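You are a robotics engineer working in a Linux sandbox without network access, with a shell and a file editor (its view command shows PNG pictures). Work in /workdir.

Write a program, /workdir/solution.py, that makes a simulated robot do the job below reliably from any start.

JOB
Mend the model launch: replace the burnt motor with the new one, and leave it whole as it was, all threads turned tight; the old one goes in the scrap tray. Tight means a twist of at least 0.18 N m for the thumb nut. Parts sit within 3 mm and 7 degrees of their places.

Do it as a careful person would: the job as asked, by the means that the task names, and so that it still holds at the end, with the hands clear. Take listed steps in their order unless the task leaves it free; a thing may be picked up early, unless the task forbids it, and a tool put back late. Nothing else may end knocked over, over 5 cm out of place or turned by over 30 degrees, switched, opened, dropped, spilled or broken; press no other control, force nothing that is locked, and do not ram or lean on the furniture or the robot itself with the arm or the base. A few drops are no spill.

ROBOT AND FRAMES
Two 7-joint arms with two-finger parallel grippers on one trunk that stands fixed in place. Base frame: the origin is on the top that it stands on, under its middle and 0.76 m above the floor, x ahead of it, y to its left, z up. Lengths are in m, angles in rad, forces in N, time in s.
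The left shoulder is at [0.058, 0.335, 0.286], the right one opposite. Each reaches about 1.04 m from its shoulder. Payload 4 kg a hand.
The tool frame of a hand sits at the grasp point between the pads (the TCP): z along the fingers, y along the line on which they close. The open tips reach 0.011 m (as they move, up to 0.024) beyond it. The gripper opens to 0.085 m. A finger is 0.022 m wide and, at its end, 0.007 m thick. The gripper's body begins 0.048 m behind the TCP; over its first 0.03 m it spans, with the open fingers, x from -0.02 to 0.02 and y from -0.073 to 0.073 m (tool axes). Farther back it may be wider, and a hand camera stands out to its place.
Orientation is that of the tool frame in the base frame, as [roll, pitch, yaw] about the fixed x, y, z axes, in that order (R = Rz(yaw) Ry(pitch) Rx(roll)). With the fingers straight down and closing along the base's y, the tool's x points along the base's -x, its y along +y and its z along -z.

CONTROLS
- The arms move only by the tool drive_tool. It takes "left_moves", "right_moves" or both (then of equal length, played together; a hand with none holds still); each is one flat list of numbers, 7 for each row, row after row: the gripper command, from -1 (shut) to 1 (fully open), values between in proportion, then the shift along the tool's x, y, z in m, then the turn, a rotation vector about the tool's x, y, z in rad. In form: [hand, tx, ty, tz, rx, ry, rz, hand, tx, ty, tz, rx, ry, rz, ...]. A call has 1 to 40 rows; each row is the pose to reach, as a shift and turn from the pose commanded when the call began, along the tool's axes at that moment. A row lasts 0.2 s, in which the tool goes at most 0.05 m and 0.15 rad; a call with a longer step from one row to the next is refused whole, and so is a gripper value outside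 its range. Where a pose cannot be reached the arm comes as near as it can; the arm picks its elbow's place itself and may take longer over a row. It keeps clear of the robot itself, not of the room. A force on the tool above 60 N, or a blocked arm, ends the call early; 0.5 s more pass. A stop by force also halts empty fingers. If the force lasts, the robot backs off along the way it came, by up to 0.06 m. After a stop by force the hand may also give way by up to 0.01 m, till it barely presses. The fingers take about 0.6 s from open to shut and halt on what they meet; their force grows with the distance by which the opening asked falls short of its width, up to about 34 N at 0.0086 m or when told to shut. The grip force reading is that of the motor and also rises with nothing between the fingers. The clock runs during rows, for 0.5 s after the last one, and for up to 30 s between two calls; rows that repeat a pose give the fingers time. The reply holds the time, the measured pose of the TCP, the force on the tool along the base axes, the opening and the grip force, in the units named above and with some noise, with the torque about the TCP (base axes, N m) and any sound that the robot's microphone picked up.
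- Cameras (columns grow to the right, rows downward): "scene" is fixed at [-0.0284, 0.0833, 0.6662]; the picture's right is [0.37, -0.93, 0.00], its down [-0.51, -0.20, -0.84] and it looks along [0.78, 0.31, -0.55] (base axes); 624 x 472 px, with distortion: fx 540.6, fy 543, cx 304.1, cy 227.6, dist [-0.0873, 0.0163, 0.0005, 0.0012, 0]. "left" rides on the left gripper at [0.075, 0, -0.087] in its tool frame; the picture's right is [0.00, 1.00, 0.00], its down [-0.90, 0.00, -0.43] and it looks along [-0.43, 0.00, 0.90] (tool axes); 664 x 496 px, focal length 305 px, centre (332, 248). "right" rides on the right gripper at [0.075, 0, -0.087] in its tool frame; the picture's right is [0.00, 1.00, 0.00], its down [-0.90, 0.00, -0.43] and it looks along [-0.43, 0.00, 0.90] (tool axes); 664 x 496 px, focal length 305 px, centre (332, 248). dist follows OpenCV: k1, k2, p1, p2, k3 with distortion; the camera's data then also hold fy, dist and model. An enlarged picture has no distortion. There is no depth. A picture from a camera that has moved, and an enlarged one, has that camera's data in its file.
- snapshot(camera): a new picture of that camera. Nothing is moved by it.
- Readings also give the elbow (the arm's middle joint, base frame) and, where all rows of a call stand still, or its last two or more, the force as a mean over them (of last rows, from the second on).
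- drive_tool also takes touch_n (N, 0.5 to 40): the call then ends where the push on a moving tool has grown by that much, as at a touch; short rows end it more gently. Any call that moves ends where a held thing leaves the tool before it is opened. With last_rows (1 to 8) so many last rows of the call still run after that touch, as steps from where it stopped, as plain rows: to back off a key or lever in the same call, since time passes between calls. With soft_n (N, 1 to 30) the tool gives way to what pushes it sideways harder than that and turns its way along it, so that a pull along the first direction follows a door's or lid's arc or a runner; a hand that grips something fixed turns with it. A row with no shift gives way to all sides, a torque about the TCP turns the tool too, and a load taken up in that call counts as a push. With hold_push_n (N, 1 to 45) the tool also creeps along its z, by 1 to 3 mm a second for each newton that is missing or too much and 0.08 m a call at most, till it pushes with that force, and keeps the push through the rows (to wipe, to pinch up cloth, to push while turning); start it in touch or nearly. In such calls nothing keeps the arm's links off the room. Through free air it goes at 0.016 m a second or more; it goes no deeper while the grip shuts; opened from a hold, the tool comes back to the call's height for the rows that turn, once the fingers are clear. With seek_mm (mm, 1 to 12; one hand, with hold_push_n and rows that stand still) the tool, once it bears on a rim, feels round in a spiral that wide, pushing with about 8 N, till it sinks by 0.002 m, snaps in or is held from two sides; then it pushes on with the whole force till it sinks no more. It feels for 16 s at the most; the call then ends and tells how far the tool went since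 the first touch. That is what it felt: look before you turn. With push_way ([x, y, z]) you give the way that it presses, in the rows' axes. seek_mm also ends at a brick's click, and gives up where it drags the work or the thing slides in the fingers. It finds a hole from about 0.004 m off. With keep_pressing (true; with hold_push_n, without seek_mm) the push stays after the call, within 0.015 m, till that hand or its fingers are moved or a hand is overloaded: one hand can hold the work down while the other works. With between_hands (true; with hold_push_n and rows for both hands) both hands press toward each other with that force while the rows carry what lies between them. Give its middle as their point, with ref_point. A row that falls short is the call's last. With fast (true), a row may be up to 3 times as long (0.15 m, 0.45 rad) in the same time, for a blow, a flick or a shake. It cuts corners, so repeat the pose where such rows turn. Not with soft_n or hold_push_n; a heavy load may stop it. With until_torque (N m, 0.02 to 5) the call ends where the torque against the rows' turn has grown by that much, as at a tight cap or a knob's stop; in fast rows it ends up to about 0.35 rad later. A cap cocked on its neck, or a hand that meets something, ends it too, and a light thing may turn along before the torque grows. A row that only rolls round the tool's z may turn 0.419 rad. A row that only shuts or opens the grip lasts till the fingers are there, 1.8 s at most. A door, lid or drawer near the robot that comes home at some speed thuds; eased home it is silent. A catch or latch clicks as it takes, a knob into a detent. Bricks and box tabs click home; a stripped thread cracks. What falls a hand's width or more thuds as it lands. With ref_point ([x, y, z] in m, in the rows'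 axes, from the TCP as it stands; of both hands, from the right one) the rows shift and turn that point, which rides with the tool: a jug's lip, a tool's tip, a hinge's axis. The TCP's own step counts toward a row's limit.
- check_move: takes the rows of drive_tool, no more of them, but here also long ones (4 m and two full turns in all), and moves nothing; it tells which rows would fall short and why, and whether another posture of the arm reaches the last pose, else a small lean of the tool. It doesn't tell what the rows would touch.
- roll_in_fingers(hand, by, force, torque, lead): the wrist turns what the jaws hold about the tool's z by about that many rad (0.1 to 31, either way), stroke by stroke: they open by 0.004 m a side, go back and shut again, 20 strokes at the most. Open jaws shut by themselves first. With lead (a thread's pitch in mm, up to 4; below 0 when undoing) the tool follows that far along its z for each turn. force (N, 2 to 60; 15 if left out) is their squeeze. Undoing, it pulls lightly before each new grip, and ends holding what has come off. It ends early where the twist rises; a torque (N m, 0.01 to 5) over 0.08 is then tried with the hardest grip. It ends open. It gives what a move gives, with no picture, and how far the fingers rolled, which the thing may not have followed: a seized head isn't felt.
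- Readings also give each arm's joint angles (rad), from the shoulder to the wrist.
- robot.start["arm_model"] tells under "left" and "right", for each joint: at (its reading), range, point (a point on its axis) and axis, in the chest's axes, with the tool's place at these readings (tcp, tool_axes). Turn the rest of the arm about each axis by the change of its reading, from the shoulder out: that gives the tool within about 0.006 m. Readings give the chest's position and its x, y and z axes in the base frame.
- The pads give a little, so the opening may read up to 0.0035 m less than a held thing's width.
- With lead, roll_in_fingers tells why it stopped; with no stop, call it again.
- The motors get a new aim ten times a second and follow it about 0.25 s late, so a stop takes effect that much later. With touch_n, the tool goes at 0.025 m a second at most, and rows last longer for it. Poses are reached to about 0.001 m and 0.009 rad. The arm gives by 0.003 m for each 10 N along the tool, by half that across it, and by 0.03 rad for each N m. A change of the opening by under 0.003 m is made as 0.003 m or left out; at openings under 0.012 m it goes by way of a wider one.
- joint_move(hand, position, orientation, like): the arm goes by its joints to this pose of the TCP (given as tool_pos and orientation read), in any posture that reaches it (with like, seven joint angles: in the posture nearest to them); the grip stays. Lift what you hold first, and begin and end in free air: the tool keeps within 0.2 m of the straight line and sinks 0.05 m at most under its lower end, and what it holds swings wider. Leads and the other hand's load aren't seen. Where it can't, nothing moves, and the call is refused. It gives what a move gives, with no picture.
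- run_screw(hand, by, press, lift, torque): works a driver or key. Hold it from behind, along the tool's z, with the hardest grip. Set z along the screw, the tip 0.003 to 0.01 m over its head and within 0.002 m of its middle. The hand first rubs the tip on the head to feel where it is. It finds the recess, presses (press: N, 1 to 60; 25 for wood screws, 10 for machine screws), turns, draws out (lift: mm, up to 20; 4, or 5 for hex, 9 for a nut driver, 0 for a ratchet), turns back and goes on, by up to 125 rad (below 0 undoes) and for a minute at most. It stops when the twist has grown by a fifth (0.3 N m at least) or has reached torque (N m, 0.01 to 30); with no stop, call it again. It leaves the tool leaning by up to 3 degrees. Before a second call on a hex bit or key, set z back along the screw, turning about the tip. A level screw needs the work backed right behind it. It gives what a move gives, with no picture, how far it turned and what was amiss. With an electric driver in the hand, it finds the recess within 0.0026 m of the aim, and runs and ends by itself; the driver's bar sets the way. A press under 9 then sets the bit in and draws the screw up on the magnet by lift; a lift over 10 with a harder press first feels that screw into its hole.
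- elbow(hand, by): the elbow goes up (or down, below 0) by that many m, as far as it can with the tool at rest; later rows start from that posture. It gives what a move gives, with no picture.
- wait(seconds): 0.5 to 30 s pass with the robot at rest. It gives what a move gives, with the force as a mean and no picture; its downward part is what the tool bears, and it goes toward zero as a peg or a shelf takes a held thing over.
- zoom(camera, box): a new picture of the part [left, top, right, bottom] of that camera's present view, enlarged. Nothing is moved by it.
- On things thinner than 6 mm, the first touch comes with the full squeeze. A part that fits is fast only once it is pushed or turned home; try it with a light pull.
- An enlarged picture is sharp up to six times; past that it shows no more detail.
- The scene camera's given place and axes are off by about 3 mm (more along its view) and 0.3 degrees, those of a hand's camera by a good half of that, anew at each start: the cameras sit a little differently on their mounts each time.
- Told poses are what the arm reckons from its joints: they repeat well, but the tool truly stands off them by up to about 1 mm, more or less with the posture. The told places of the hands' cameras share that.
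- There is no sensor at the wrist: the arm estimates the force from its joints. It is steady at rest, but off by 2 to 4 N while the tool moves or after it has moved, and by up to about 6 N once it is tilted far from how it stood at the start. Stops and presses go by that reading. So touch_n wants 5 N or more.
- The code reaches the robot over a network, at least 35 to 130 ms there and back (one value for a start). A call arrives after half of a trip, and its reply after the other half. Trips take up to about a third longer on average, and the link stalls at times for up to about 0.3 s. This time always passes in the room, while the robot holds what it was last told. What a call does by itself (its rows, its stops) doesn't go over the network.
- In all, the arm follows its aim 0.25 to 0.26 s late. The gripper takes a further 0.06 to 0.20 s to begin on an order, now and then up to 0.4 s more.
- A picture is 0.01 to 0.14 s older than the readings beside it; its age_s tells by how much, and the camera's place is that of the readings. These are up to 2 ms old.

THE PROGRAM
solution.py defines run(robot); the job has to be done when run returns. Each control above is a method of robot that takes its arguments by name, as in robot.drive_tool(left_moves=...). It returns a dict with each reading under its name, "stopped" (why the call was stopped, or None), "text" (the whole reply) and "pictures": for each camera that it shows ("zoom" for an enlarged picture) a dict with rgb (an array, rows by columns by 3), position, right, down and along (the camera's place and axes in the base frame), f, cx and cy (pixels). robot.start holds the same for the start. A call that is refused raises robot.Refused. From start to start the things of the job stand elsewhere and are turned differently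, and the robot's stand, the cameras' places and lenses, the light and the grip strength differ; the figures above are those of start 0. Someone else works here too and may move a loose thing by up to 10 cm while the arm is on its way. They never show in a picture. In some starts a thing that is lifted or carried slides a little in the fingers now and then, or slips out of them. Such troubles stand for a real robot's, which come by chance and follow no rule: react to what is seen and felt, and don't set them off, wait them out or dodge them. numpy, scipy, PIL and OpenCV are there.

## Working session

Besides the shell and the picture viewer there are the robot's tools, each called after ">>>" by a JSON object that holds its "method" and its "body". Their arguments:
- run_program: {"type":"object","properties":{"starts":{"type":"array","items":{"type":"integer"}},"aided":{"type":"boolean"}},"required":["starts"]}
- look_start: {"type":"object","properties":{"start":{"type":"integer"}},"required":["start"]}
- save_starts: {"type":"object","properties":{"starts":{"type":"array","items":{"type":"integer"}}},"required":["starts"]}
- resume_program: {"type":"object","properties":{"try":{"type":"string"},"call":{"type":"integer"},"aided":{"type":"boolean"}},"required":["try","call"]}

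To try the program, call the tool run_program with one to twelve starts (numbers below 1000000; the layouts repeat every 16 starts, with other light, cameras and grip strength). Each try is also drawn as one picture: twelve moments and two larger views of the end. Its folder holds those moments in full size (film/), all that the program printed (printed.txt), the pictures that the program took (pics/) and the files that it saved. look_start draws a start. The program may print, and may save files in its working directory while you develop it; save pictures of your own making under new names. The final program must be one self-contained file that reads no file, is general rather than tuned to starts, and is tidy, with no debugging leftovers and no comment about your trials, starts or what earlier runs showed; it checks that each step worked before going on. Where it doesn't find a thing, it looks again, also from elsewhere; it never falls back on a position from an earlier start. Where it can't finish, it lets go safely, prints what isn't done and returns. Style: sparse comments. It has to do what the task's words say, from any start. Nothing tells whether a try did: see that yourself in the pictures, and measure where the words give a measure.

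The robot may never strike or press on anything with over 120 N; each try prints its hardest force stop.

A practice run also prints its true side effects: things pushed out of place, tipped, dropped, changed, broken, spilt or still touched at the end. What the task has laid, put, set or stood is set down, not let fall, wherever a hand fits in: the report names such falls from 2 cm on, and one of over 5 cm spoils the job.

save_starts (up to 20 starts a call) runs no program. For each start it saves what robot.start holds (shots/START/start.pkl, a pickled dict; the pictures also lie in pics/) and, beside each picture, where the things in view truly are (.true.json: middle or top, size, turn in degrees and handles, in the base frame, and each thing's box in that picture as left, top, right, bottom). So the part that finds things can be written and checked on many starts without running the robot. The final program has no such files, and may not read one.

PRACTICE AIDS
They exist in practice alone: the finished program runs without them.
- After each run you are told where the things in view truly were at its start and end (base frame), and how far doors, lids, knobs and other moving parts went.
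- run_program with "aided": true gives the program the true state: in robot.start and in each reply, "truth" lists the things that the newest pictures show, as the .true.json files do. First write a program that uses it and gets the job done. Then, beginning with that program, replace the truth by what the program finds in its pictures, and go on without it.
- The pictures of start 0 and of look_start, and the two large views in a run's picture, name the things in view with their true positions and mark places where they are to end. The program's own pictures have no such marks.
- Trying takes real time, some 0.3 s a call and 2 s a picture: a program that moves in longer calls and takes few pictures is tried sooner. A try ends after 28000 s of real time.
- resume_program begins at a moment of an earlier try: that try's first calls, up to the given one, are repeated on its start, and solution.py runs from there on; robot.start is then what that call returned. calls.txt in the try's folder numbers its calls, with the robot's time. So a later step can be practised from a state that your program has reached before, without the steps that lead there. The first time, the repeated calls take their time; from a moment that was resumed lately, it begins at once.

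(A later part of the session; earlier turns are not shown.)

View /tmp/s1.png

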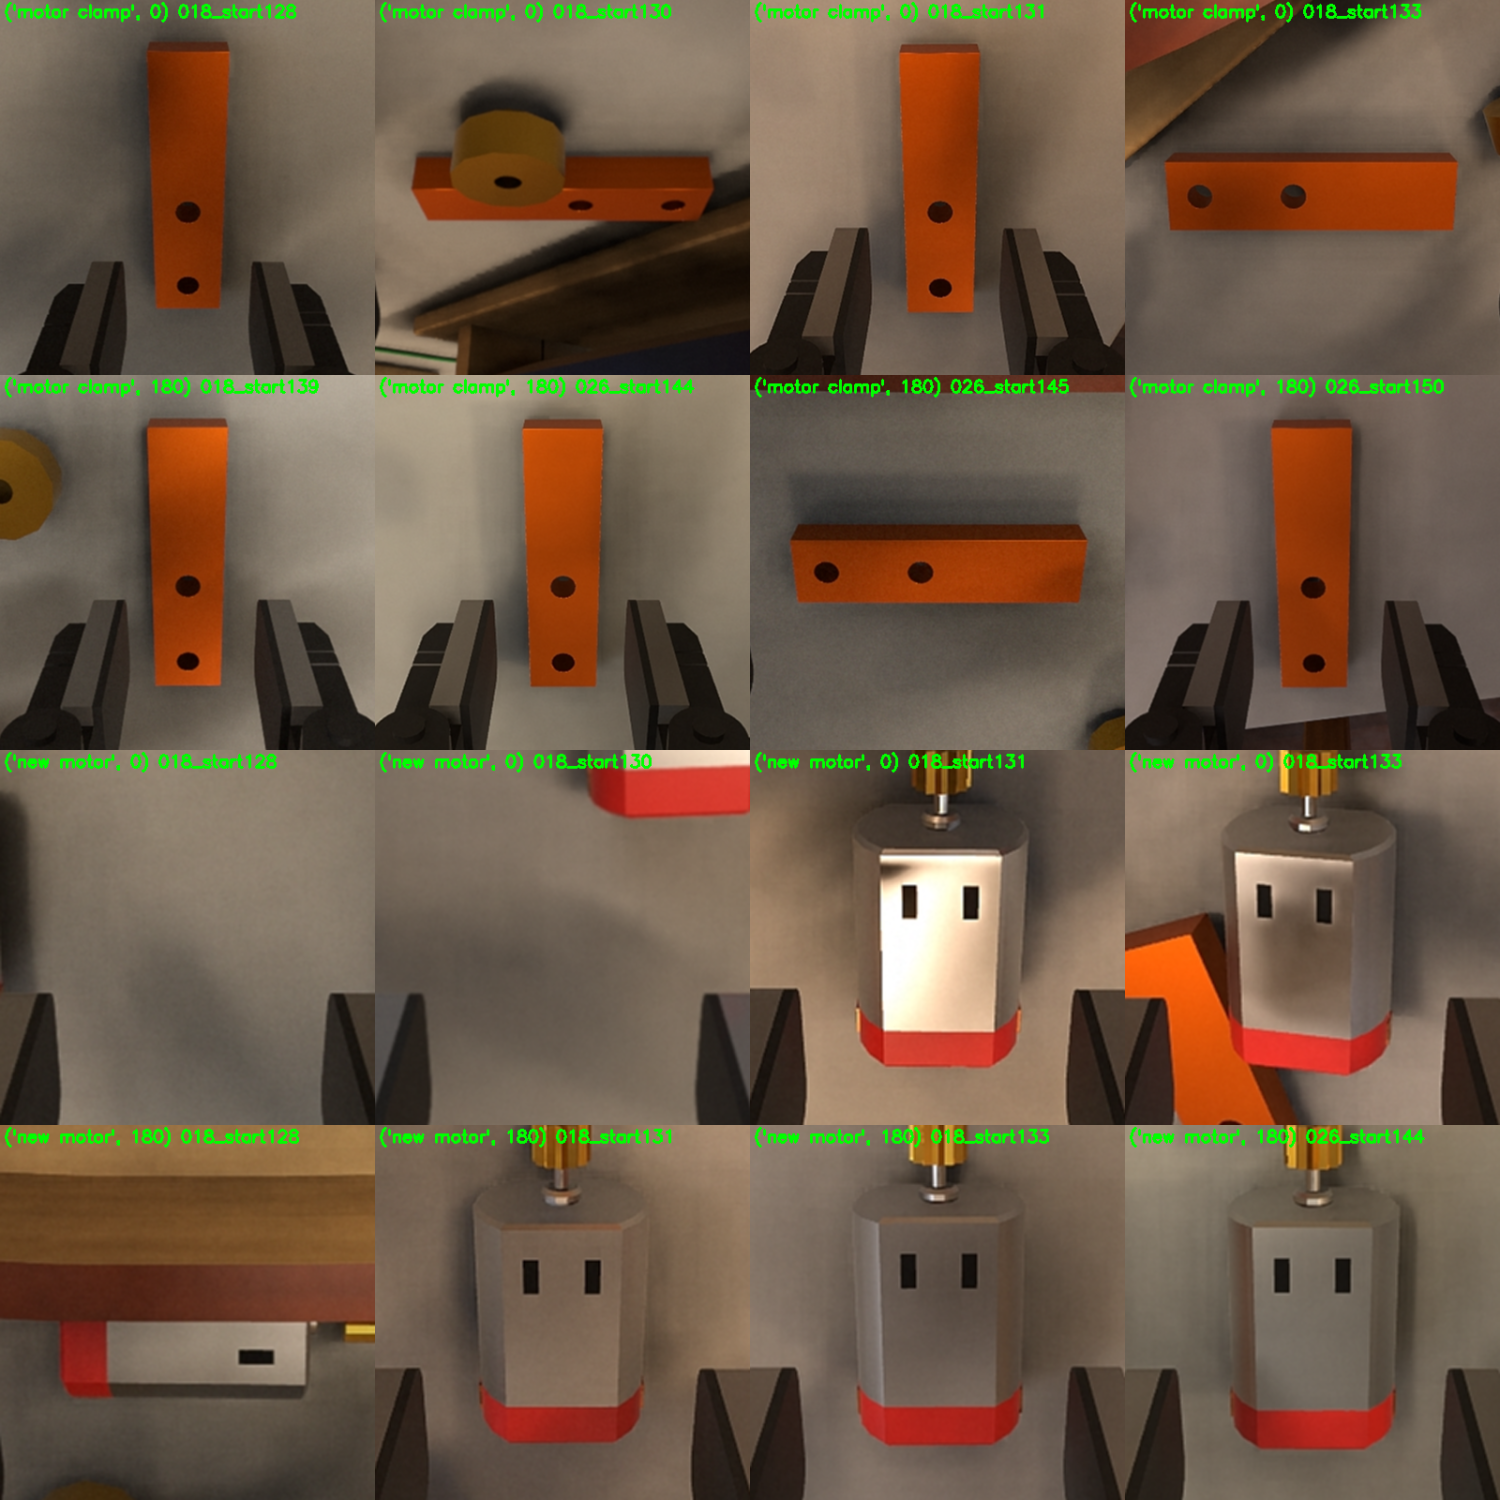

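```bash
cd /workdir && wc -l src/*.py && cat src/a_head.py src/b_shape.py src/d_hand.py
```

```text
   90 src/a_head.py
  250 src/b_shape.py
  235 src/c_view.py
  163 src/d_hand.py
  413 src/e_bench.py
  516 src/f_job.py
 1667 total
"""Replaces the burnt motor of the model launch, with the left arm and its camera.

Poses are 4 x 4 matrices in the base frame. Shapes are written in millimetres and kept in metres.
"""
import contextlib
import dataclasses
import functools
import itertools

import cv2
import numpy as np
from numpy.lib.stride_tricks import sliding_window_view
from scipy.spatial.transform import Rotation

X, Y, Z = np.eye(3)
MM = 1e-3
DEG = np.pi / 180


class Trouble(Exception):
    """A step did not go as planned."""


class Dropped(Trouble):
    """The part is no longer in the fingers."""


class Stuck(Trouble):
    """Trying the same again is of little use."""


# ---------------------------------------------------------------- poses

def rot(vector):
    return Rotation.from_rotvec(vector).as_matrix()


def rotvec(matrix):
    return Rotation.from_matrix(matrix[:3, :3]).as_rotvec()


def pose(position=(0, 0, 0), turn=np.eye(3)):
    T = np.eye(4)
    T[:3, :3], T[:3, 3] = turn, position
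    return T


def inv(T):
    return pose(-T[:3, :3].T @ T[:3, 3], T[:3, :3].T)


def apply(T, points):
    return np.asarray(points) @ T[:3, :3].T + T[:3, 3]


def unit(v):
    return v / np.maximum(np.linalg.norm(v, axis=-1, keepdims=True), 1e-12)


def angle(a, b):
    return float(np.arccos(np.clip(unit(a) @ unit(b), -1, 1)))


def wrap(a):
    return (a + np.pi) % (2 * np.pi) - np.pi


def heading(T):
    return float(np.arctan2(T[1, 0], T[0, 0]))


def swing(a, b):
    """The shortest rotation that takes direction a to direction b, as a vector."""
    axis = np.cross(a, b)
    if np.linalg.norm(axis) < 1e-9:
        axis = np.cross(a, X if abs(a[0]) < 0.9 else Y)
    return unit(axis) * angle(a, b)


def raised(T, by):
    return pose(by * Z) @ T


def backed(T, by):
    return T @ pose(-by * Z)


def at_height(T, z):
    return raised(T, z - T[2, 3])

# ---------------------------------------------------------------- shapes

def ring(radius, z, count=12, x=0.0, y=0.0):
    a = np.arange(count) * 2 * np.pi / count
    return np.stack([x + radius * np.cos(a), y + radius * np.sin(a), np.full(count, float(z))], 1)


def rectangle(x0, x1, y0, y1, z, corner=0.0):
    if not corner:
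        return np.array([[x0, y0, z], [x1, y0, z], [x1, y1, z], [x0, y1, z]], float)
    c = corner
    return np.array([[x0 + c, y0, z], [x1 - c, y0, z], [x1, y0 + c, z], [x1, y1 - c, z],
                     [x1 - c, y1, z], [x0 + c, y1, z], [x0, y1 - c, z], [x0, y0 + c, z]], float)


def along_x(points):
    return np.roll(points, 1, axis=1)


class Shape:
    """Convex solids, with points along the edges that show as lines and points over the faces."""

    def __init__(self, spacing):
        self.spacing = spacing
        self.faces, self.lines, self.patches = [], [], []
        self.lookalikes = [np.eye(4)]

    def line(self, a, b, normal, other=None, smooth=False):
        """An edge between two faces; a smooth one shows only where it is the outline."""
        a, b = np.array(a, float), np.array(b, float)
        count = int(np.linalg.norm(b - a) / self.spacing + 0.52)
        other = normal if other is None else other
        for s in (np.arange(max(count, 1)) + 0.5) / max(count, 1):
            self.lines.append([*(a + s * (b - a)) * MM, *unit(b - a), *normal, *other, smooth])

    def chain(self, points, normal, other=None, closed=True):
        for a, b in zip(points, np.roll(points, -1, axis=0) if closed else points[1:]):
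            self.line(a, b, normal, other)

    def loft(self, low, high, edges='low high side', colour=None):
        """The solid between two polygons that have the same number of corners."""
        low, high = np.array(low, float), np.array(high, float)
        corners = np.vstack([low, high])
        count = len(low)
        polygons = [np.array([low[i - 1], low[i], high[i], high[i - 1]]) for i in range(count)] + [low, high]
        normals = np.array([unit(np.cross(p, np.roll(p, -1, axis=0)).sum(0)) for p in polygons])
        normals *= np.sign([n @ (p.mean(0) - corners.mean(0)) for n, p in zip(normals, polygons)])[:, None]
        self.faces.append(np.c_[normals, (corners @ normals.T).max(0) * MM])
        for i in range(count):
            if 'low' in edges:
                self.line(low[i - 1], low[i], normals[i], normals[-2], 'rims' in edges)
            if 'high' in edges:
                self.line(high[i - 1], high[i], normals[i], normals[-1], 'rims' in edges)
            if 'side' in edges:
                following = normals[(i + 1) % count]
                self.line(low[i], high[i], normals[i], following, 'rims' in edges or normals[i] @ following > 0.78)
        for polygon, normal in zip(polygons, normals):
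            for point in spread(polygon, 2 * self.spacing):
                self.patches.append([*point * MM, *normal, -1 if colour is None else colour])

    def box(self, x0, x1, y0, y1, z0, z1, **options):
        self.loft(rectangle(x0, x1, y0, y1, z0), rectangle(x0, x1, y0, y1, z1), **options)

    def finish(self):
        lines, patches = np.reshape(self.lines, (-1, 13)), np.reshape(self.patches, (-1, 7))
        self.points, self.tangents, self.normals, self.others = np.split(lines[:, :12], 4, axis=1)
        self.smooth = lines[:, 12] > 0
        self.planes = np.vstack(self.faces)
        self.starts = np.cumsum([0] + [len(f) for f in self.faces[:-1]])
        patches = patches[self.distance(patches[:, :3] + 0.3 * MM * patches[:, 3:6]) > 0]
        self.skin, self.skin_normals, self.skin_colours = patches[:, :3], patches[:, 3:6], patches[:, 6].astype(int)
        self.hull = np.vstack([self.points, self.skin])
        self.middle, self.half = (self.hull.max(0) + self.hull.min(0)) / 2, np.ptp(self.hull, axis=0) / 2
        self.radius = float(np.linalg.norm(self.hull, axis=1).max())
        return self

    def distance(self, points):
        """How far points lie outside the shape; never more than the true distance."""
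        heights = points @ self.planes[:, :3].T - self.planes[:, 3]
        return np.maximum.reduceat(heights, self.starts, axis=-1).min(-1)

    def hides(self, points, eye):
        """Which points a solid hides from the eye; the solid that houses the eye hides none."""
        near, far = [p @ self.planes[:, :3].T - self.planes[:, 3] + 0.3 * MM for p in (points, eye)]
        slope = far - near
        crossing = -near / np.where(np.abs(slope) < 1e-9, 1e-9, slope)
        enter = np.maximum.reduceat(np.where(slope < 0, crossing, 0), self.starts, axis=1)
        leave = np.minimum.reduceat(np.where(slope < 0, 1, crossing), self.starts, axis=1)
        outside = np.maximum.reduceat(far, self.starts) > 5 * MM
        return ((np.minimum(leave, 1) > np.maximum(enter, 0)) & outside).any(1)

    def facing(self, eye):
        rays = eye - self.points
        first, second = (rays * self.normals).sum(1) > 0, (rays * self.others).sum(1) > 0
        return np.where(self.smooth, first != second, first | second)

    def coloured(self, eye):
        """Each colour of the shape, with its points that face the eye."""
        facing = (unit(eye - self.skin) * self.skin_normals).sum(1) > 0.3
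        return [(colour, np.flatnonzero(facing & (self.skin_colours == colour)))
                for colour in np.unique(self.skin_colours) if colour >= 0]


def spread(polygon, spacing):
    """Points spread over a flat convex polygon."""
    middle = polygon.mean(0)
    if len(polygon) == 4:
        a, b, c, d = polygon
        counts = [int(np.linalg.norm(q - a) / spacing) + 1 for q in (b, d)]
        s, t = [((np.arange(n) + 0.5) / n) for n in counts]
        return [(1 - v) * (a + u * (b - a)) + v * (d + u * (c - d)) for u in s for v in t]
    size = np.linalg.norm(polygon - middle, axis=1).max()
    return middle + 0.62 * (polygon - middle)[::1 if size > spacing else 4]


RED, ORANGE, BRASS, STEEL, CHARRED = range(5)
DECK_HEIGHT, FLOOR_HEIGHT, STUD_HEIGHT = 76.3, 46.7, 97.0


def boat_shape():
    """The origin is on the table under the stud, and x points aft."""
    s = Shape(4)
    x = np.array([-175, -150, -120, -90, -59, -30, 0, 35, 80, 141, 206])
    beam = np.array([0.01, 18.1, 35.2, 47.1, 54.6, 58.5, 59.9, 59.9, 59, 56, 50.4])
    well, rim, sole = x[4:10], beam[4:10] - 6, beam[4:10] * 0.765
    deck, floor = DECK_HEIGHT, FLOOR_HEIGHT

    def outline(xs, halves, z):
        side = np.c_[xs, halves, np.full(len(xs), z)]
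        return np.vstack([side * [1, -1, 1], side[::-1]])

    for line in outline(x, beam, deck), outline(well, rim, deck), outline(well, sole, floor):
        s.chain(line, Z)
    s.loft(outline(np.maximum(x[:5], -140 + np.arange(5)), 0.7 * beam[:5], 30), outline(x[:5], beam[:5], deck), '')
    s.loft(outline(x[9:], 0.75 * beam[9:], 30), outline(x[9:], beam[9:], deck), '')
    s.loft(outline(well, 0.75 * beam[4:10], 30), outline(well, sole + 6, floor), '')
    for side, i in itertools.product((-1, 1), range(5)):
        s.loft(*[np.array([[well[j], sole[j], floor], [well[j], sole[j] + 6, floor], [well[j], rim[j] + 6, deck],
                           [well[j], rim[j], deck]]) * [1, side, 1] for j in (i, i + 1)], '')
    s.box(-113.3, -61.7, -27.5, 27.5, 97, 98.9, edges='high')
    s.box(-110, -63, -25, 25, deck, 100, edges='')
    s.box(-135, 166, -55, 55, 0, 10, edges='')
    for chock in (-69, 117):
        s.box(chock, chock + 10, -44, 44, 10, 30, edges='')
    s.spacing = 2.5
    plate = [rectangle(-35.7, 61.5, -20.9, 20.9, z, 2) for z in (floor, 52.7)]
    s.loft(*plate, 'low high rims')
    s.box(-34.4, 60.2, -19.6, 19.6, 52.7, 54, edges='')
    s.loft(ring(5.5, 54), ring(5.5, 74), '')
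    s.loft(ring(3.1, 74, 16), ring(3.1, STUD_HEIGHT - 1.5, 16), 'side')
    s.box(-32, -20, -8, 8, 54, 77, edges='')
    s.loft(ring(3.05, 77, 16, -26), ring(3.05, 84, 16, -26), 'side')
    for post, side in itertools.product((17.05, 49.05), (-1, 1)):
        s.box(post, post + 5.9, side * 15.6, side * 20.05, 54, 67.1, edges='high side')
    for stop in (11, 57.5):
        s.box(stop, stop + 3.4, -13, 13, 54, 60, edges='')
    s.loft(along_x(ring(9, 65, 8, 0, 50)), along_x(ring(9, 72, 8, 0, 50)), '')
    s.loft(along_x(ring(3, 72, 16, 0, 49.1)), along_x(ring(3, 141, 16, 0, 49.1)), 'side')
    return s.finish()


def tray_shape():
    s = Shape(4)
    s.chain(rectangle(-59.8, 59.8, -44.8, 44.8, 27.8, 4.7), Z)
    s.chain(rectangle(-57.4, 57.4, -42.4, 42.4, 27.8, 2.7), Z)
    s.box(-56, 56, -41, 41, 0, 4, edges='', colour=RED)
    for side in (-1, 1):
        s.box(side * 55.5, side * 59.5, -41, 41, 0, 27.5, edges='', colour=RED)
        s.box(-56, 56, side * 40.5, side * 44.5, 0, 27.5, edges='', colour=RED)
    return s.finish()


def nut_shape():
    s = Shape(2.3)
    s.loft(ring(13.6, -5.5), ring(13.6, 5.5), colour=BRASS)
    s.loft(ring(7, -10.5), ring(7, -5.5), colour=BRASS)
    s.chain(ring(3.25, 5.5), Z)
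    s.chain(ring(3.25, -10.5), -Z)
    s.lookalikes = [pose(turn=rot(a * DEG * X) @ rot(b * DEG * Z)) for a in (0, 180) for b in (0, 15)]
    return s.finish()


def clamp_shape():
    s = Shape(2.5)
    s.box(-40.1, 40.1, -10.08, 10.08, -4.95, 4.95, colour=ORANGE)
    for side in (-1, 1):
        s.chain(ring(3.6, side * 4.95, x=-5), side * Z)
        s.chain(ring(3.45, side * 4.95, x=-31), side * Z)
    s.lookalikes.append(pose(turn=rot(np.pi * Z)))
    return s.finish()


def motor_shape(body, cap):
    """The pinion is at the +x end."""
    s = Shape(2.5)
    arc = np.arcsin(11.5 / 15) * np.linspace(-1, 1, 5)
    arc = np.r_[arc, arc + np.pi]

    def section(x):
        return np.c_[np.full(10, x), 15 * np.cos(arc), 15 * np.sin(arc)]

    s.loft(section(-20.6), section(-12.9), 'low side', cap)
    s.loft(section(-12.9), section(20.4), 'high side', body)
    for a, b in zip(section(-12.9), np.roll(section(-12.9), 1, axis=0)):
        s.line(a, b, unit((a + b) * [0, 1, 1]))
    for side, top in itertools.product((-1, 1), repeat=2):
        s.chain(rectangle(9.15, 15.1, side * 3.75, side * 6.25, top * 11.5), top * Z)
    s.loft(along_x(ring(4.7, 28.2, 10)), along_x(ring(4.7, 35, 10)))
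    s.lookalikes = [pose(turn=rot(a * DEG * Z) @ rot(b * DEG * X)) for a in (0, 180) for b in range(0, 180, 30)]
    return s.finish()


def pad_shape():
    """The light sides of the two pads at full opening, in the tool frame."""
    s = Shape(1.5)
    for side in (-1, 1):
        s.chain(along_x(rectangle(side * 44.3, side * 49.45, -26.35, 7.9, 11)), X)
        s.box(-11, 10.5, side * 44.3, side * 49.45, -26.35, 7.9, edges='')
    return s.finish()


def tip_length(opening):
    """How far the fingertips reach beyond the TCP; they swing forward as they close."""
    return 0.024 - 0.013 * (max(opening - 0.02, 0) / 0.065) ** 2


@functools.cache
def gripper_shape(opening_mm):
    s = Shape(3)
    half, tip = opening_mm / 2, tip_length(opening_mm * MM) / MM
    for side in (-1, 1):
        s.loft(rectangle(-11, 11, side * half, side * (half + 7), tip - 38),
               rectangle(-11, 11, side * half, side * (half + 7), tip - 3.5))
        s.loft(rectangle(-11, 11, side * half, side * (half + 7), tip - 3.5),
               rectangle(-8, 8, side * half, side * (half + 7), tip), 'high')
        s.loft(rectangle(-8, 8, side * (half + 7), side * (half + 13.5), tip - 38),
               rectangle(-6.5, 6.5, side * (half + 7), side * (half + 13), tip - 9), 'high side')
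    s.spacing = 7
    for side in (-1, 1):
        s.loft(rectangle(-14, 14, side * half, side * (half + 16), tip - 37),
               rectangle(-19, 19, side * half, side * min(half + 38, 75), tip - 50))
        s.box(-20, 20, side * min(half, 20), side * max(min(half + 38, 75), 66), -92, tip - 50)
    s.box(-21, 21, -25, 25, -92, -48)
    s.spacing = 12
    s.loft(ring(48, -350, 8), ring(48, -83, 8))
    s.box(-56, -30, -25, 25, -150, -83)
    s.box(40, 100, -46, 46, -117, -88.5)
    return s.finish()



# ---------------------------------------------------------------- the arm

SHOULDER = np.array([0.058, 0.335, 0.286])
UPPER_ARM, FOREARM, WRIST_TO_TCP = 0.421, 0.314, 0.31
WRIST_REACH = 0.722
FULL_OPENING = 0.085
DOWN = np.diag([1.0, -1.0, -1.0])
USUAL_POSTURE = [0, 0.5, 0, 1.3, 0, 1.3, 0]


def tool_pose(position, yaw, lean=(0, 0, 0)):
    """Fingers down with the camera on the side given by yaw, then leant by a level rotation vector."""
    return pose(position, rot(lean) @ rot(yaw * Z) @ DOWN)


def told_pose(reply, side):
    return pose(reply[side + '_tool_pos'], Rotation.from_euler('xyz', reply[side + '_orientation']).as_matrix())


def bearing(position):
    return float(np.arctan2(position[1] - SHOULDER[1], position[0] - SHOULDER[0]))


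def distance_out(position):
    return np.linalg.norm((position - SHOULDER)[..., :2], axis=-1)


def lean_of(T):
    return angle(-Z, T[:3, 2])


def to_wrist(T):
    return T[:3, 3] - WRIST_TO_TCP * T[:3, 2] - SHOULDER


def forearm(T):
    """The direction of the forearm when the elbow is up."""
    line = to_wrist(T)
    length = np.linalg.norm(line)
    dip = np.arccos(np.clip((FOREARM ** 2 + length ** 2 - UPPER_ARM ** 2) / (2 * FOREARM * length), -1, 1))
    return np.cos(dip) * line / length + np.sin(dip) * unit(np.cross(np.cross(Z, line), line))


def wrist_angles(T):
    """How far the wrist is bent and twisted when the elbow is up."""
    x, y, z = forearm(T) @ T[:3, :3]
    return np.arccos(np.clip(z, -1, 1)), np.arctan2(y, x)


def reachable(T, spare=0.0):
    """Whether the arm gets there with its wrist bent the usual way, and not near straight, where it would flip."""
    if np.linalg.norm(to_wrist(T)) > WRIST_REACH - spare:
        return False
    arm, (bend, twist) = forearm(T), wrist_angles(T)
    return T[:3, 2] @ unit(arm[2] * arm - Z) > 0.26 and bend < 110 * DEG and abs(twist) < 155 * DEG


def within_reach(T, pivot=None):
    """The pose, leant outward about the pivot by as little as the arm needs."""
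    pivot = T[:3, 3] if pivot is None else pivot
    notch = pose(pivot, rot(rot(bearing(pivot) * Z) @ -Y * DEG)) @ pose(-pivot)
    for _ in range(60):
        if np.linalg.norm(to_wrist(T)) <= WRIST_REACH:
            break
        T = notch @ T
    return T


def between(start, goal, step):
    """Poses a row apart from start to goal, twisting the way round that the wrist allows."""
    lean, final_lean = swing(-Z, start[:3, 2]), swing(-Z, goal[:3, 2])
    yaw = heading(rot(-lean) @ start[:3, :3])
    spin = wrist_angles(goal)[1] - wrist_angles(start)[1]
    spin += wrap(heading(rot(-final_lean) @ goal[:3, :3]) - yaw - spin)
    shift, tip = goal[:3, 3] - start[:3, 3], final_lean - lean
    count = int(max(np.linalg.norm(shift) / step, abs(spin) / 0.14 + np.linalg.norm(tip) / 0.1)) + 1
    return [tool_pose(start[:3, 3] + s * shift, yaw + s * spin, lean + s * tip)
            for s in np.arange(1, count + 1) / count]


class Hand:
    def __init__(self, robot):
        self.robot = robot
        self.read(robot.start)
        self.aim = self.pose
        self.opening = FULL_OPENING

    def read(self, reply):
        self.pose = told_pose(reply, 'left')
        self.width, self.elbow, self.joints = [reply['left_' + key] for key in ('gripper_width', 'elbow', 'joint angles')]
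        return reply

    def drive(self, steps, **options):
        """Runs rows of (shift, turn) from the present aim. True if a touch or a torque ended them."""
        grip = 2 * self.opening / FULL_OPENING - 1
        rows = [float(v) for shift, turn in steps for v in (grip, *shift, *turn)]
        reply = self.read(self.robot.drive_tool(left_moves=rows, **options))
        self.aim = self.aim @ pose(steps[-1][0], rot(steps[-1][1]))
        stopped = reply['stopped'] or ('out of reach' in reply['text'] and 'the pose is out of reach')
        if not stopped:
            return False
        self.aim = self.pose
        if 'left the tool' in stopped:
            raise Dropped('the part slipped out of the fingers')
        if 'asked' not in stopped:
            raise Trouble(stopped)
        return True

    def follow(self, path, **options):
        while path:
            steps = []
            for T in inv(self.aim) @ np.array(path[:40]):
                steps.append((T[:3, 3], rotvec(T)))
                if np.linalg.norm(steps[-1][1]) > 2.7:
                    break
            if self.drive(steps, **options):
                return True
            path = path[len(steps):]
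        return False

    def line(self, goal, step, **options):
        return self.follow(between(self.aim, goal, step), **options)

    def settle(self, goal, tolerance=2 * MM):
        """Takes out what the tool misses a pose in free air by."""
        for _ in range(4):
            self.aim = self.pose
            miss = inv(goal) @ self.pose
            if np.linalg.norm(miss[:3, 3]) + 0.05 * np.linalg.norm(rotvec(miss)) < tolerance:
                return
            self.line(goal, 0.02)
        if np.linalg.norm(miss[:3, 3]) > 3 * MM:
            raise Trouble('the arm does not reach its aim')

    def raise_elbow(self):
        """Lifts the elbow if it has drifted aside, where the wrist would run short of travel."""
        sag = (SHOULDER + to_wrist(self.pose) - FOREARM * forearm(self.pose) - self.elbow)[2]
        if sag > 0.025:
            self.read(self.robot.elbow(hand='left', by=float(sag)))
            self.aim = self.pose

    def untangle(self):
        """If the wrist has flipped or is near its stops: rises, and goes by the joints to the usual posture."""
        if abs(self.joints[4]) < 2 and 0.1 < self.joints[5] < 2 and abs(self.joints[6]) < 3:
            return
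        for _ in range(15):
            if self.pose[2, 3] < 0.27:
                with contextlib.suppress(Trouble):
                    self.line(within_reach(raised(self.aim, 0.035)), 0.04)
        if self.pose[2, 3] > 0.2:
            self.read(self.robot.joint_move(hand='left', position=[0.5, 0.335, 0.3], orientation=[np.pi, 0, 0],
                                            like=USUAL_POSTURE))
            self.aim = self.pose

    def set_opening(self, opening):
        self.opening = float(np.clip(opening, 0, FULL_OPENING))
        self.drive([(np.zeros(3), np.zeros(3))])

    def spin(self, by, **options):
        count = int(abs(by) / 0.415) + 1
        return self.drive([(np.zeros(3), by * i / count * Z) for i in range(1, count + 1)], **options)
```

```bash
cd /workdir && cat src/c_view.py
```

```text
# ---------------------------------------------------------------- seeing

SURE, LIKELY = 0.55, 0.45


class View:
    """A picture, with the camera's pose and what is known to stand in front of it."""

    def __init__(self, picture, camera, blockers=(), white=(1, 1, 1)):
        self.rgb = picture['rgb']
        self.white = np.float32(white)
        self.camera = camera
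        self.eye = camera[:3, 3]
        self.f = picture['f']
        self.centre = np.array([picture['cx'], picture['cy']]) - 0.5
        self.size = np.array(self.rgb.shape[1::-1])
        self.blockers = list(blockers)
        self.image = (self.rgb.astype(np.float32) / 255) ** 0.7
        self.cache = {}

    def project(self, points):
        local = (points - self.eye) @ self.camera[:3, :3]
        depth = np.maximum(local[..., 2], 1e-3)
        return self.centre + self.f * local[..., :2] / depth[..., None], depth

    def shows(self, points, blockers=()):
        pixels, depth = self.project(points)
        seen = (pixels > 3).all(1) & (pixels < self.size - 4).all(1) & (depth > 0.02)
        for shape, T in itertools.chain(self.blockers, blockers):
            if seen.any():
                back = inv(T)
                seen[seen] = ~shape.hides(apply(back, points[seen]), apply(back, self.eye))
        return seen

    def gradient(self, blur):
        """The colour gradients at this blur, and how steep one must be to stand out from the grain."""
        if blur not in self.cache:
            smooth = cv2.GaussianBlur(self.image, (0, 0), blur)
            gx, gy = [cv2.Sobel(smooth, cv2.CV_32F, *d, scale=blur / 8) for d in ((1, 0), (0, 1))]
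            grain = np.median(np.sqrt((gx[::4, ::4] ** 2 + gy[::4, ::4] ** 2).sum(2)))
            self.cache[blur] = gx, gy, max(2.2 * grain, 0.007)
        return self.cache[blur]

    def edges(self, points, tangents, reach):
        """For each edge point: how far across it the picture's edge lies, how plain that is, and which way."""
        pixels, depth = self.project(points)
        run = unit(self.project(points + 1e-4 * tangents)[0] - pixels)
        across = run[:, ::-1] * [-1, 1]
        scale = self.f / depth
        reach = np.maximum(reach * scale, 1.3)
        blur = 0.8 if np.median(reach) < 5 else 1.4 if np.median(reach) < 14 else 2.5
        gx, gy, grain = self.gradient(blur)
        count = int(np.clip(1.5 * reach.max() / blur, 3, 20))
        steps = np.arange(-count - 1, count + 2) / count
        comb = pixels[:, None] + (reach[:, None] * steps)[..., None] * across[:, None]
        combs = [(comb + shift * blur * run[:, None]).astype(np.float32) for shift in (-1.5, 0, 1.5)]
        gx, gy = [sum(cv2.remap(g, at, None, cv2.INTER_LINEAR) for at in combs) / 3 for g in (gx, gy)]
        nx, ny = across[:, 0, None, None], across[:, 1, None, None]
        steep = np.linalg.norm(gx * nx + gy * ny, axis=2)
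        askew = np.linalg.norm(gx * ny - gy * nx, axis=2)
        before, here, after = steep[:, :-2], steep[:, 1:-1], steep[:, 2:]
        clear = np.maximum(here - 1.5 * askew[:, 1:-1], 0) * ((here >= before) & (here > after))
        plain = clear ** 2 / (clear ** 2 + grain ** 2)
        best = (plain * (clear + 1e-9) ** 0.15 * (1 - 0.5 * steps[1:-1] ** 2)).argmax(1)
        pick = np.arange(len(points)), best
        bend = np.minimum((before + after - 2 * here)[pick], -1e-9)
        offset = (steps[1:-1][best] + np.clip(0.5 * (before - after)[pick] / bend, -0.5, 0.5) / count) * reach
        ray = (pixels - self.centre) / self.f
        way = np.c_[across, -(across * ray).sum(1)] @ self.camera[:3, :3].T
        return offset / scale, plain[pick], way, reach / scale

    def colours(self):
        """How much each pixel looks like each of the parts' colours; glare looks half like any."""
        rgb = cv2.GaussianBlur(self.rgb.astype(np.float32), (0, 0), 0.8)
        red, green, blue = np.moveaxis(np.log(rgb / self.white + 6), 2, 0)
        hue, depth = np.arctan2(green - blue, red - green) / DEG, np.hypot(green - blue, red - green)
        light = red - np.percentile(red[::4, ::4], 80)

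        def ramp(value, low, high):
            return np.clip((value - low) / (high - low), 0, 1)

        layers = [ramp(abs(hue - 6), 20, 12) * ramp(depth, 0.3, 0.65),
                  ramp(abs(hue - 61), 13, 8) * ramp(depth, 0.65, 1.0),
                  ramp(abs(hue - 76), 14, 8) * ramp(depth, 0.65, 1.0),
                  ramp(depth, 0.35, 0.18) * ramp(light, -1.1, -0.7),
                  ramp(abs(hue - 44), 15, 9) * ramp(abs(depth - 0.6), 0.42, 0.28) * ramp(light, -0.25, -0.55)]
        return np.maximum(np.float32(layers), 0.5 * ramp(rgb[..., 0], 240, 252))

    def read(self, layer, points):
        column, row = np.clip(np.round(self.project(points)[0]), 0, self.size - 1).astype(int).T
        return layer[row, column]

    def maps(self, zoom):
        """The picture shrunk by zoom: a map of nearby edges for each of eight directions, then the colours."""
        if ('maps', zoom) not in self.cache:
            small = cv2.resize(self.image, None, fx=zoom, fy=zoom, interpolation=cv2.INTER_AREA)
            small = cv2.GaussianBlur(small, (0, 0), 0.6)
            gx, gy = [cv2.Sobel(small, cv2.CV_32F, *d, scale=1 / 8) for d in ((1, 0), (0, 1))]
            doubled = (gx * gx - gy * gy).sum(2) + 2j * (gx * gy).sum(2)
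            steep = np.sqrt(np.abs(doubled))
            grain = max(2.5 * np.median(steep), 0.012)
            plain = steep ** 2 / (steep ** 2 + grain ** 2)
            layers = []
            for k in range(8):
                layer = plain * np.maximum(np.cos(np.angle(doubled) - k * np.pi / 4), 0) ** 2
                layer = layer.astype(np.float32) * (steep >= 0.75 * cv2.dilate(steep, np.ones((3, 3))))
                layer = 0.7 * cv2.dilate(layer, np.ones((3, 3))) + 0.3 * layer
                layers.append(layer - 0.6 * cv2.blur(layer, (15, 15)))
            layers += [cv2.resize(c, small.shape[1::-1], interpolation=cv2.INTER_AREA) for c in self.colours]
            self.cache['maps', zoom] = np.array(layers)
        return self.cache['maps', zoom]

    def scan(self, shape, T, shifts, cell):
        """How well the shape's edges and colours match, to about cell mm, at each shift from the pose."""
        eye = apply(inv(T), self.eye)
        lines = some(np.flatnonzero(shape.facing(eye)), 56)
        points = apply(T, shape.points[lines])
        run = self.project(points + 1e-4 * shape.tangents[lines] @ T[:3, :3].T)[0] - self.project(points)[0]
        layer = np.round(np.arctan2(run[:, 0], -run[:, 1]) * 8 / np.pi).astype(np.int32) % 8
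        for colour, patches in shape.coloured(eye):
            patches = some(patches, 10)
            points = np.vstack([points, apply(T, shape.skin[patches])])
            layer = np.r_[layer, np.full(len(patches), 8 + colour, np.int32)]
        zoom = min(1.0, 2 ** (round(3 * np.log2(self.project(T[:3, 3])[1] / (self.f * cell * MM))) / 3))
        maps = self.maps(zoom)
        local, shifts = [np.float32(p @ self.camera[:3, :3]) for p in (points - self.eye, shifts)]
        scale = np.float32(self.f * zoom) / np.maximum(local[:, 2] + shifts[:, 2, None], 0.01)
        column, row = [np.clip((local[:, i] + shifts[:, i, None]) * scale + np.float32((self.centre[i] + 0.5) * zoom),
                               0, maps.shape[2 - i] - 1).astype(np.int32) for i in (0, 1)]
        return maps.ravel()[(layer * maps.shape[1] + row) * maps.shape[2] + column].mean(1)


def some(items, count):
    return items[np.linspace(0, len(items) - 1, min(len(items), count)).astype(int)]


def grid(step, *halves):
    return np.array(list(itertools.product(*[np.arange(-(h // step), h // step + 1) * step * MM for h in halves])))


def visible_edges(shape, T, view, blockers):
    """The edge points of a shape that a view shows, and the share that they are of those facing it."""
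    facing = np.flatnonzero(shape.facing(apply(inv(T), view.eye)))
    facing = facing[~shape.hides(shape.points[facing], apply(inv(T), view.eye))]
    seen = facing[view.shows(apply(T, shape.points[facing]), blockers)]
    return seen, len(seen) / max(len(facing), 1)


def fit(shape, T, views, slack, blockers=(), reaches=(4, 2.5, 1.5, 1, 0.6, 0.6), axes=np.eye(3), prior=None):
    """Moves a shape till its edges lie on the pictures' edges.

    slack says how far it may shift (mm) and turn (degrees) along the given axes.
    """
    prior = T if prior is None else prior
    frame = np.kron(np.eye(2), axes)
    stiffness = frame @ np.diag((np.array(slack) * ([MM] * 3 + [DEG] * 3)) ** -2.0) @ frame.T
    for turn, reach in enumerate(reaches):
        if turn % 2 == 0:
            seen = [visible_edges(shape, T, view, blockers)[0] for view in views]
        rows = []
        for view, which in zip(views, seen):
            if len(which) > 3:
                points = apply(T, shape.points[which])
                offset, plain, way, span = view.edges(points, shape.tangents[which] @ T[:3, :3].T, reach * MM)
                rows.append(np.c_[way, np.cross(points - T[:3, 3], way), offset, plain, span])
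        if not rows:
            break
        rows = np.vstack(rows)
        J, offset, plain, span = rows[:, :6], *rows[:, 6:].T
        away = np.r_[prior[:3, 3] - T[:3, 3], rotvec(prior[:3, :3] @ T[:3, :3].T)]
        step = np.zeros(6)
        for width in (1.0, 0.5, 0.3):
            weight = plain / (1 + ((offset - J @ step) / (width * span)) ** 2) ** 2
            weight *= min(1, 60 / len(J)) / (0.25 * span) ** 2
            step = np.linalg.solve(J.T * weight @ J + stiffness, J.T @ (weight * offset) + stiffness @ away)
        T = pose(T[:3, 3] + step[:3], rot(step[3:]) @ T[:3, :3])
    return T


def support(shape, T, views, blockers=()):
    """The share of a shape's visible edges that the pictures bear out, and how much of it they show."""
    total = count = shown = 0
    for view in views:
        which, share = visible_edges(shape, T, view, blockers)
        if len(which) > 3:
            offset, plain, _, span = view.edges(apply(T, shape.points[which]),
                                                shape.tangents[which] @ T[:3, :3].T, 0.7 * MM)
            total += (plain * np.clip(1.6 - 1.2 * np.abs(offset) / span, 0, 1)).sum()
            count += len(which)
            shown = max(shown, share)
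    return total / max(count, 1), shown


def likeness(shape, T, views, blockers=()):
    """How well the pictures bear out the least well matched of a shape's colours."""
    samples = {}
    for view in views:
        for colour, patches in shape.coloured(apply(inv(T), view.eye)):
            points = apply(T, shape.skin[patches])
            points = points[view.shows(points, [*blockers, (shape, T)])]
            samples.setdefault(colour, []).extend(view.read(view.colours[colour], points))
    return min([np.mean(s) for s in samples.values() if len(s) > 2], default=0.5)


def credit(shape, T, views, blockers=()):
    """How sure it is that the shape lies there, from 0 to 1."""
    score, shown = support(shape, T, views, blockers)
    sunk = -min([other.distance(apply(inv(U) @ T, shape.skin)).min() for other, U in blockers], default=0)
    return (score * min(1, shown / 0.4) * min(1, 0.3 + likeness(shape, T, views, blockers) / 0.6)
            * np.clip(1.3 - sunk / (10 * MM), 0.3, 1))


def search(shape, views, turns, places, cell, slack, blockers=(), count=24, hints=(), axes=np.eye(3)):
    """Tries the shape in each turn at each place, fits the likeliest poses, and gives the best with its credit."""
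    middle = places.mean(0)
    weights = [0.1 + view.shows(places + 5 * MM * Z, blockers) for view in views]
    guesses = [(np.inf, T) for T in hints]
    for turn in turns:
        scores = sum(weight * view.scan(shape, pose(middle, turn), places - middle, cell)
                     for view, weight in zip(views, weights)) / (0.5 + sum(weights))
        guesses.append((scores.max(), pose(places[scores.argmax()], turn)))
    guesses.sort(key=lambda guess: -guess[0])
    reaches = cell * np.array([2, 1.5, 1, 0.6])
    best = -1, None
    for first in range(0, min(len(guesses), 6 * count), count):
        fits = [fit(shape, T, views, slack, blockers, reaches, axes) for _, T in guesses[first:first + count]]
        fits.sort(key=lambda T: -credit(shape, T, views, blockers))
        fits = [fit(shape, T @ twin, views, slack, blockers, (2, 1.5, 1, 1, 0.6, 0.6), axes)
                for T in fits[:2 if first else 3] for twin in shape.lookalikes]
        best = max([best] + [(credit(shape, T, views, blockers), T) for T in fits], key=lambda found: found[0])
        if best[0] > SURE + 0.1:
            break
    return best
```

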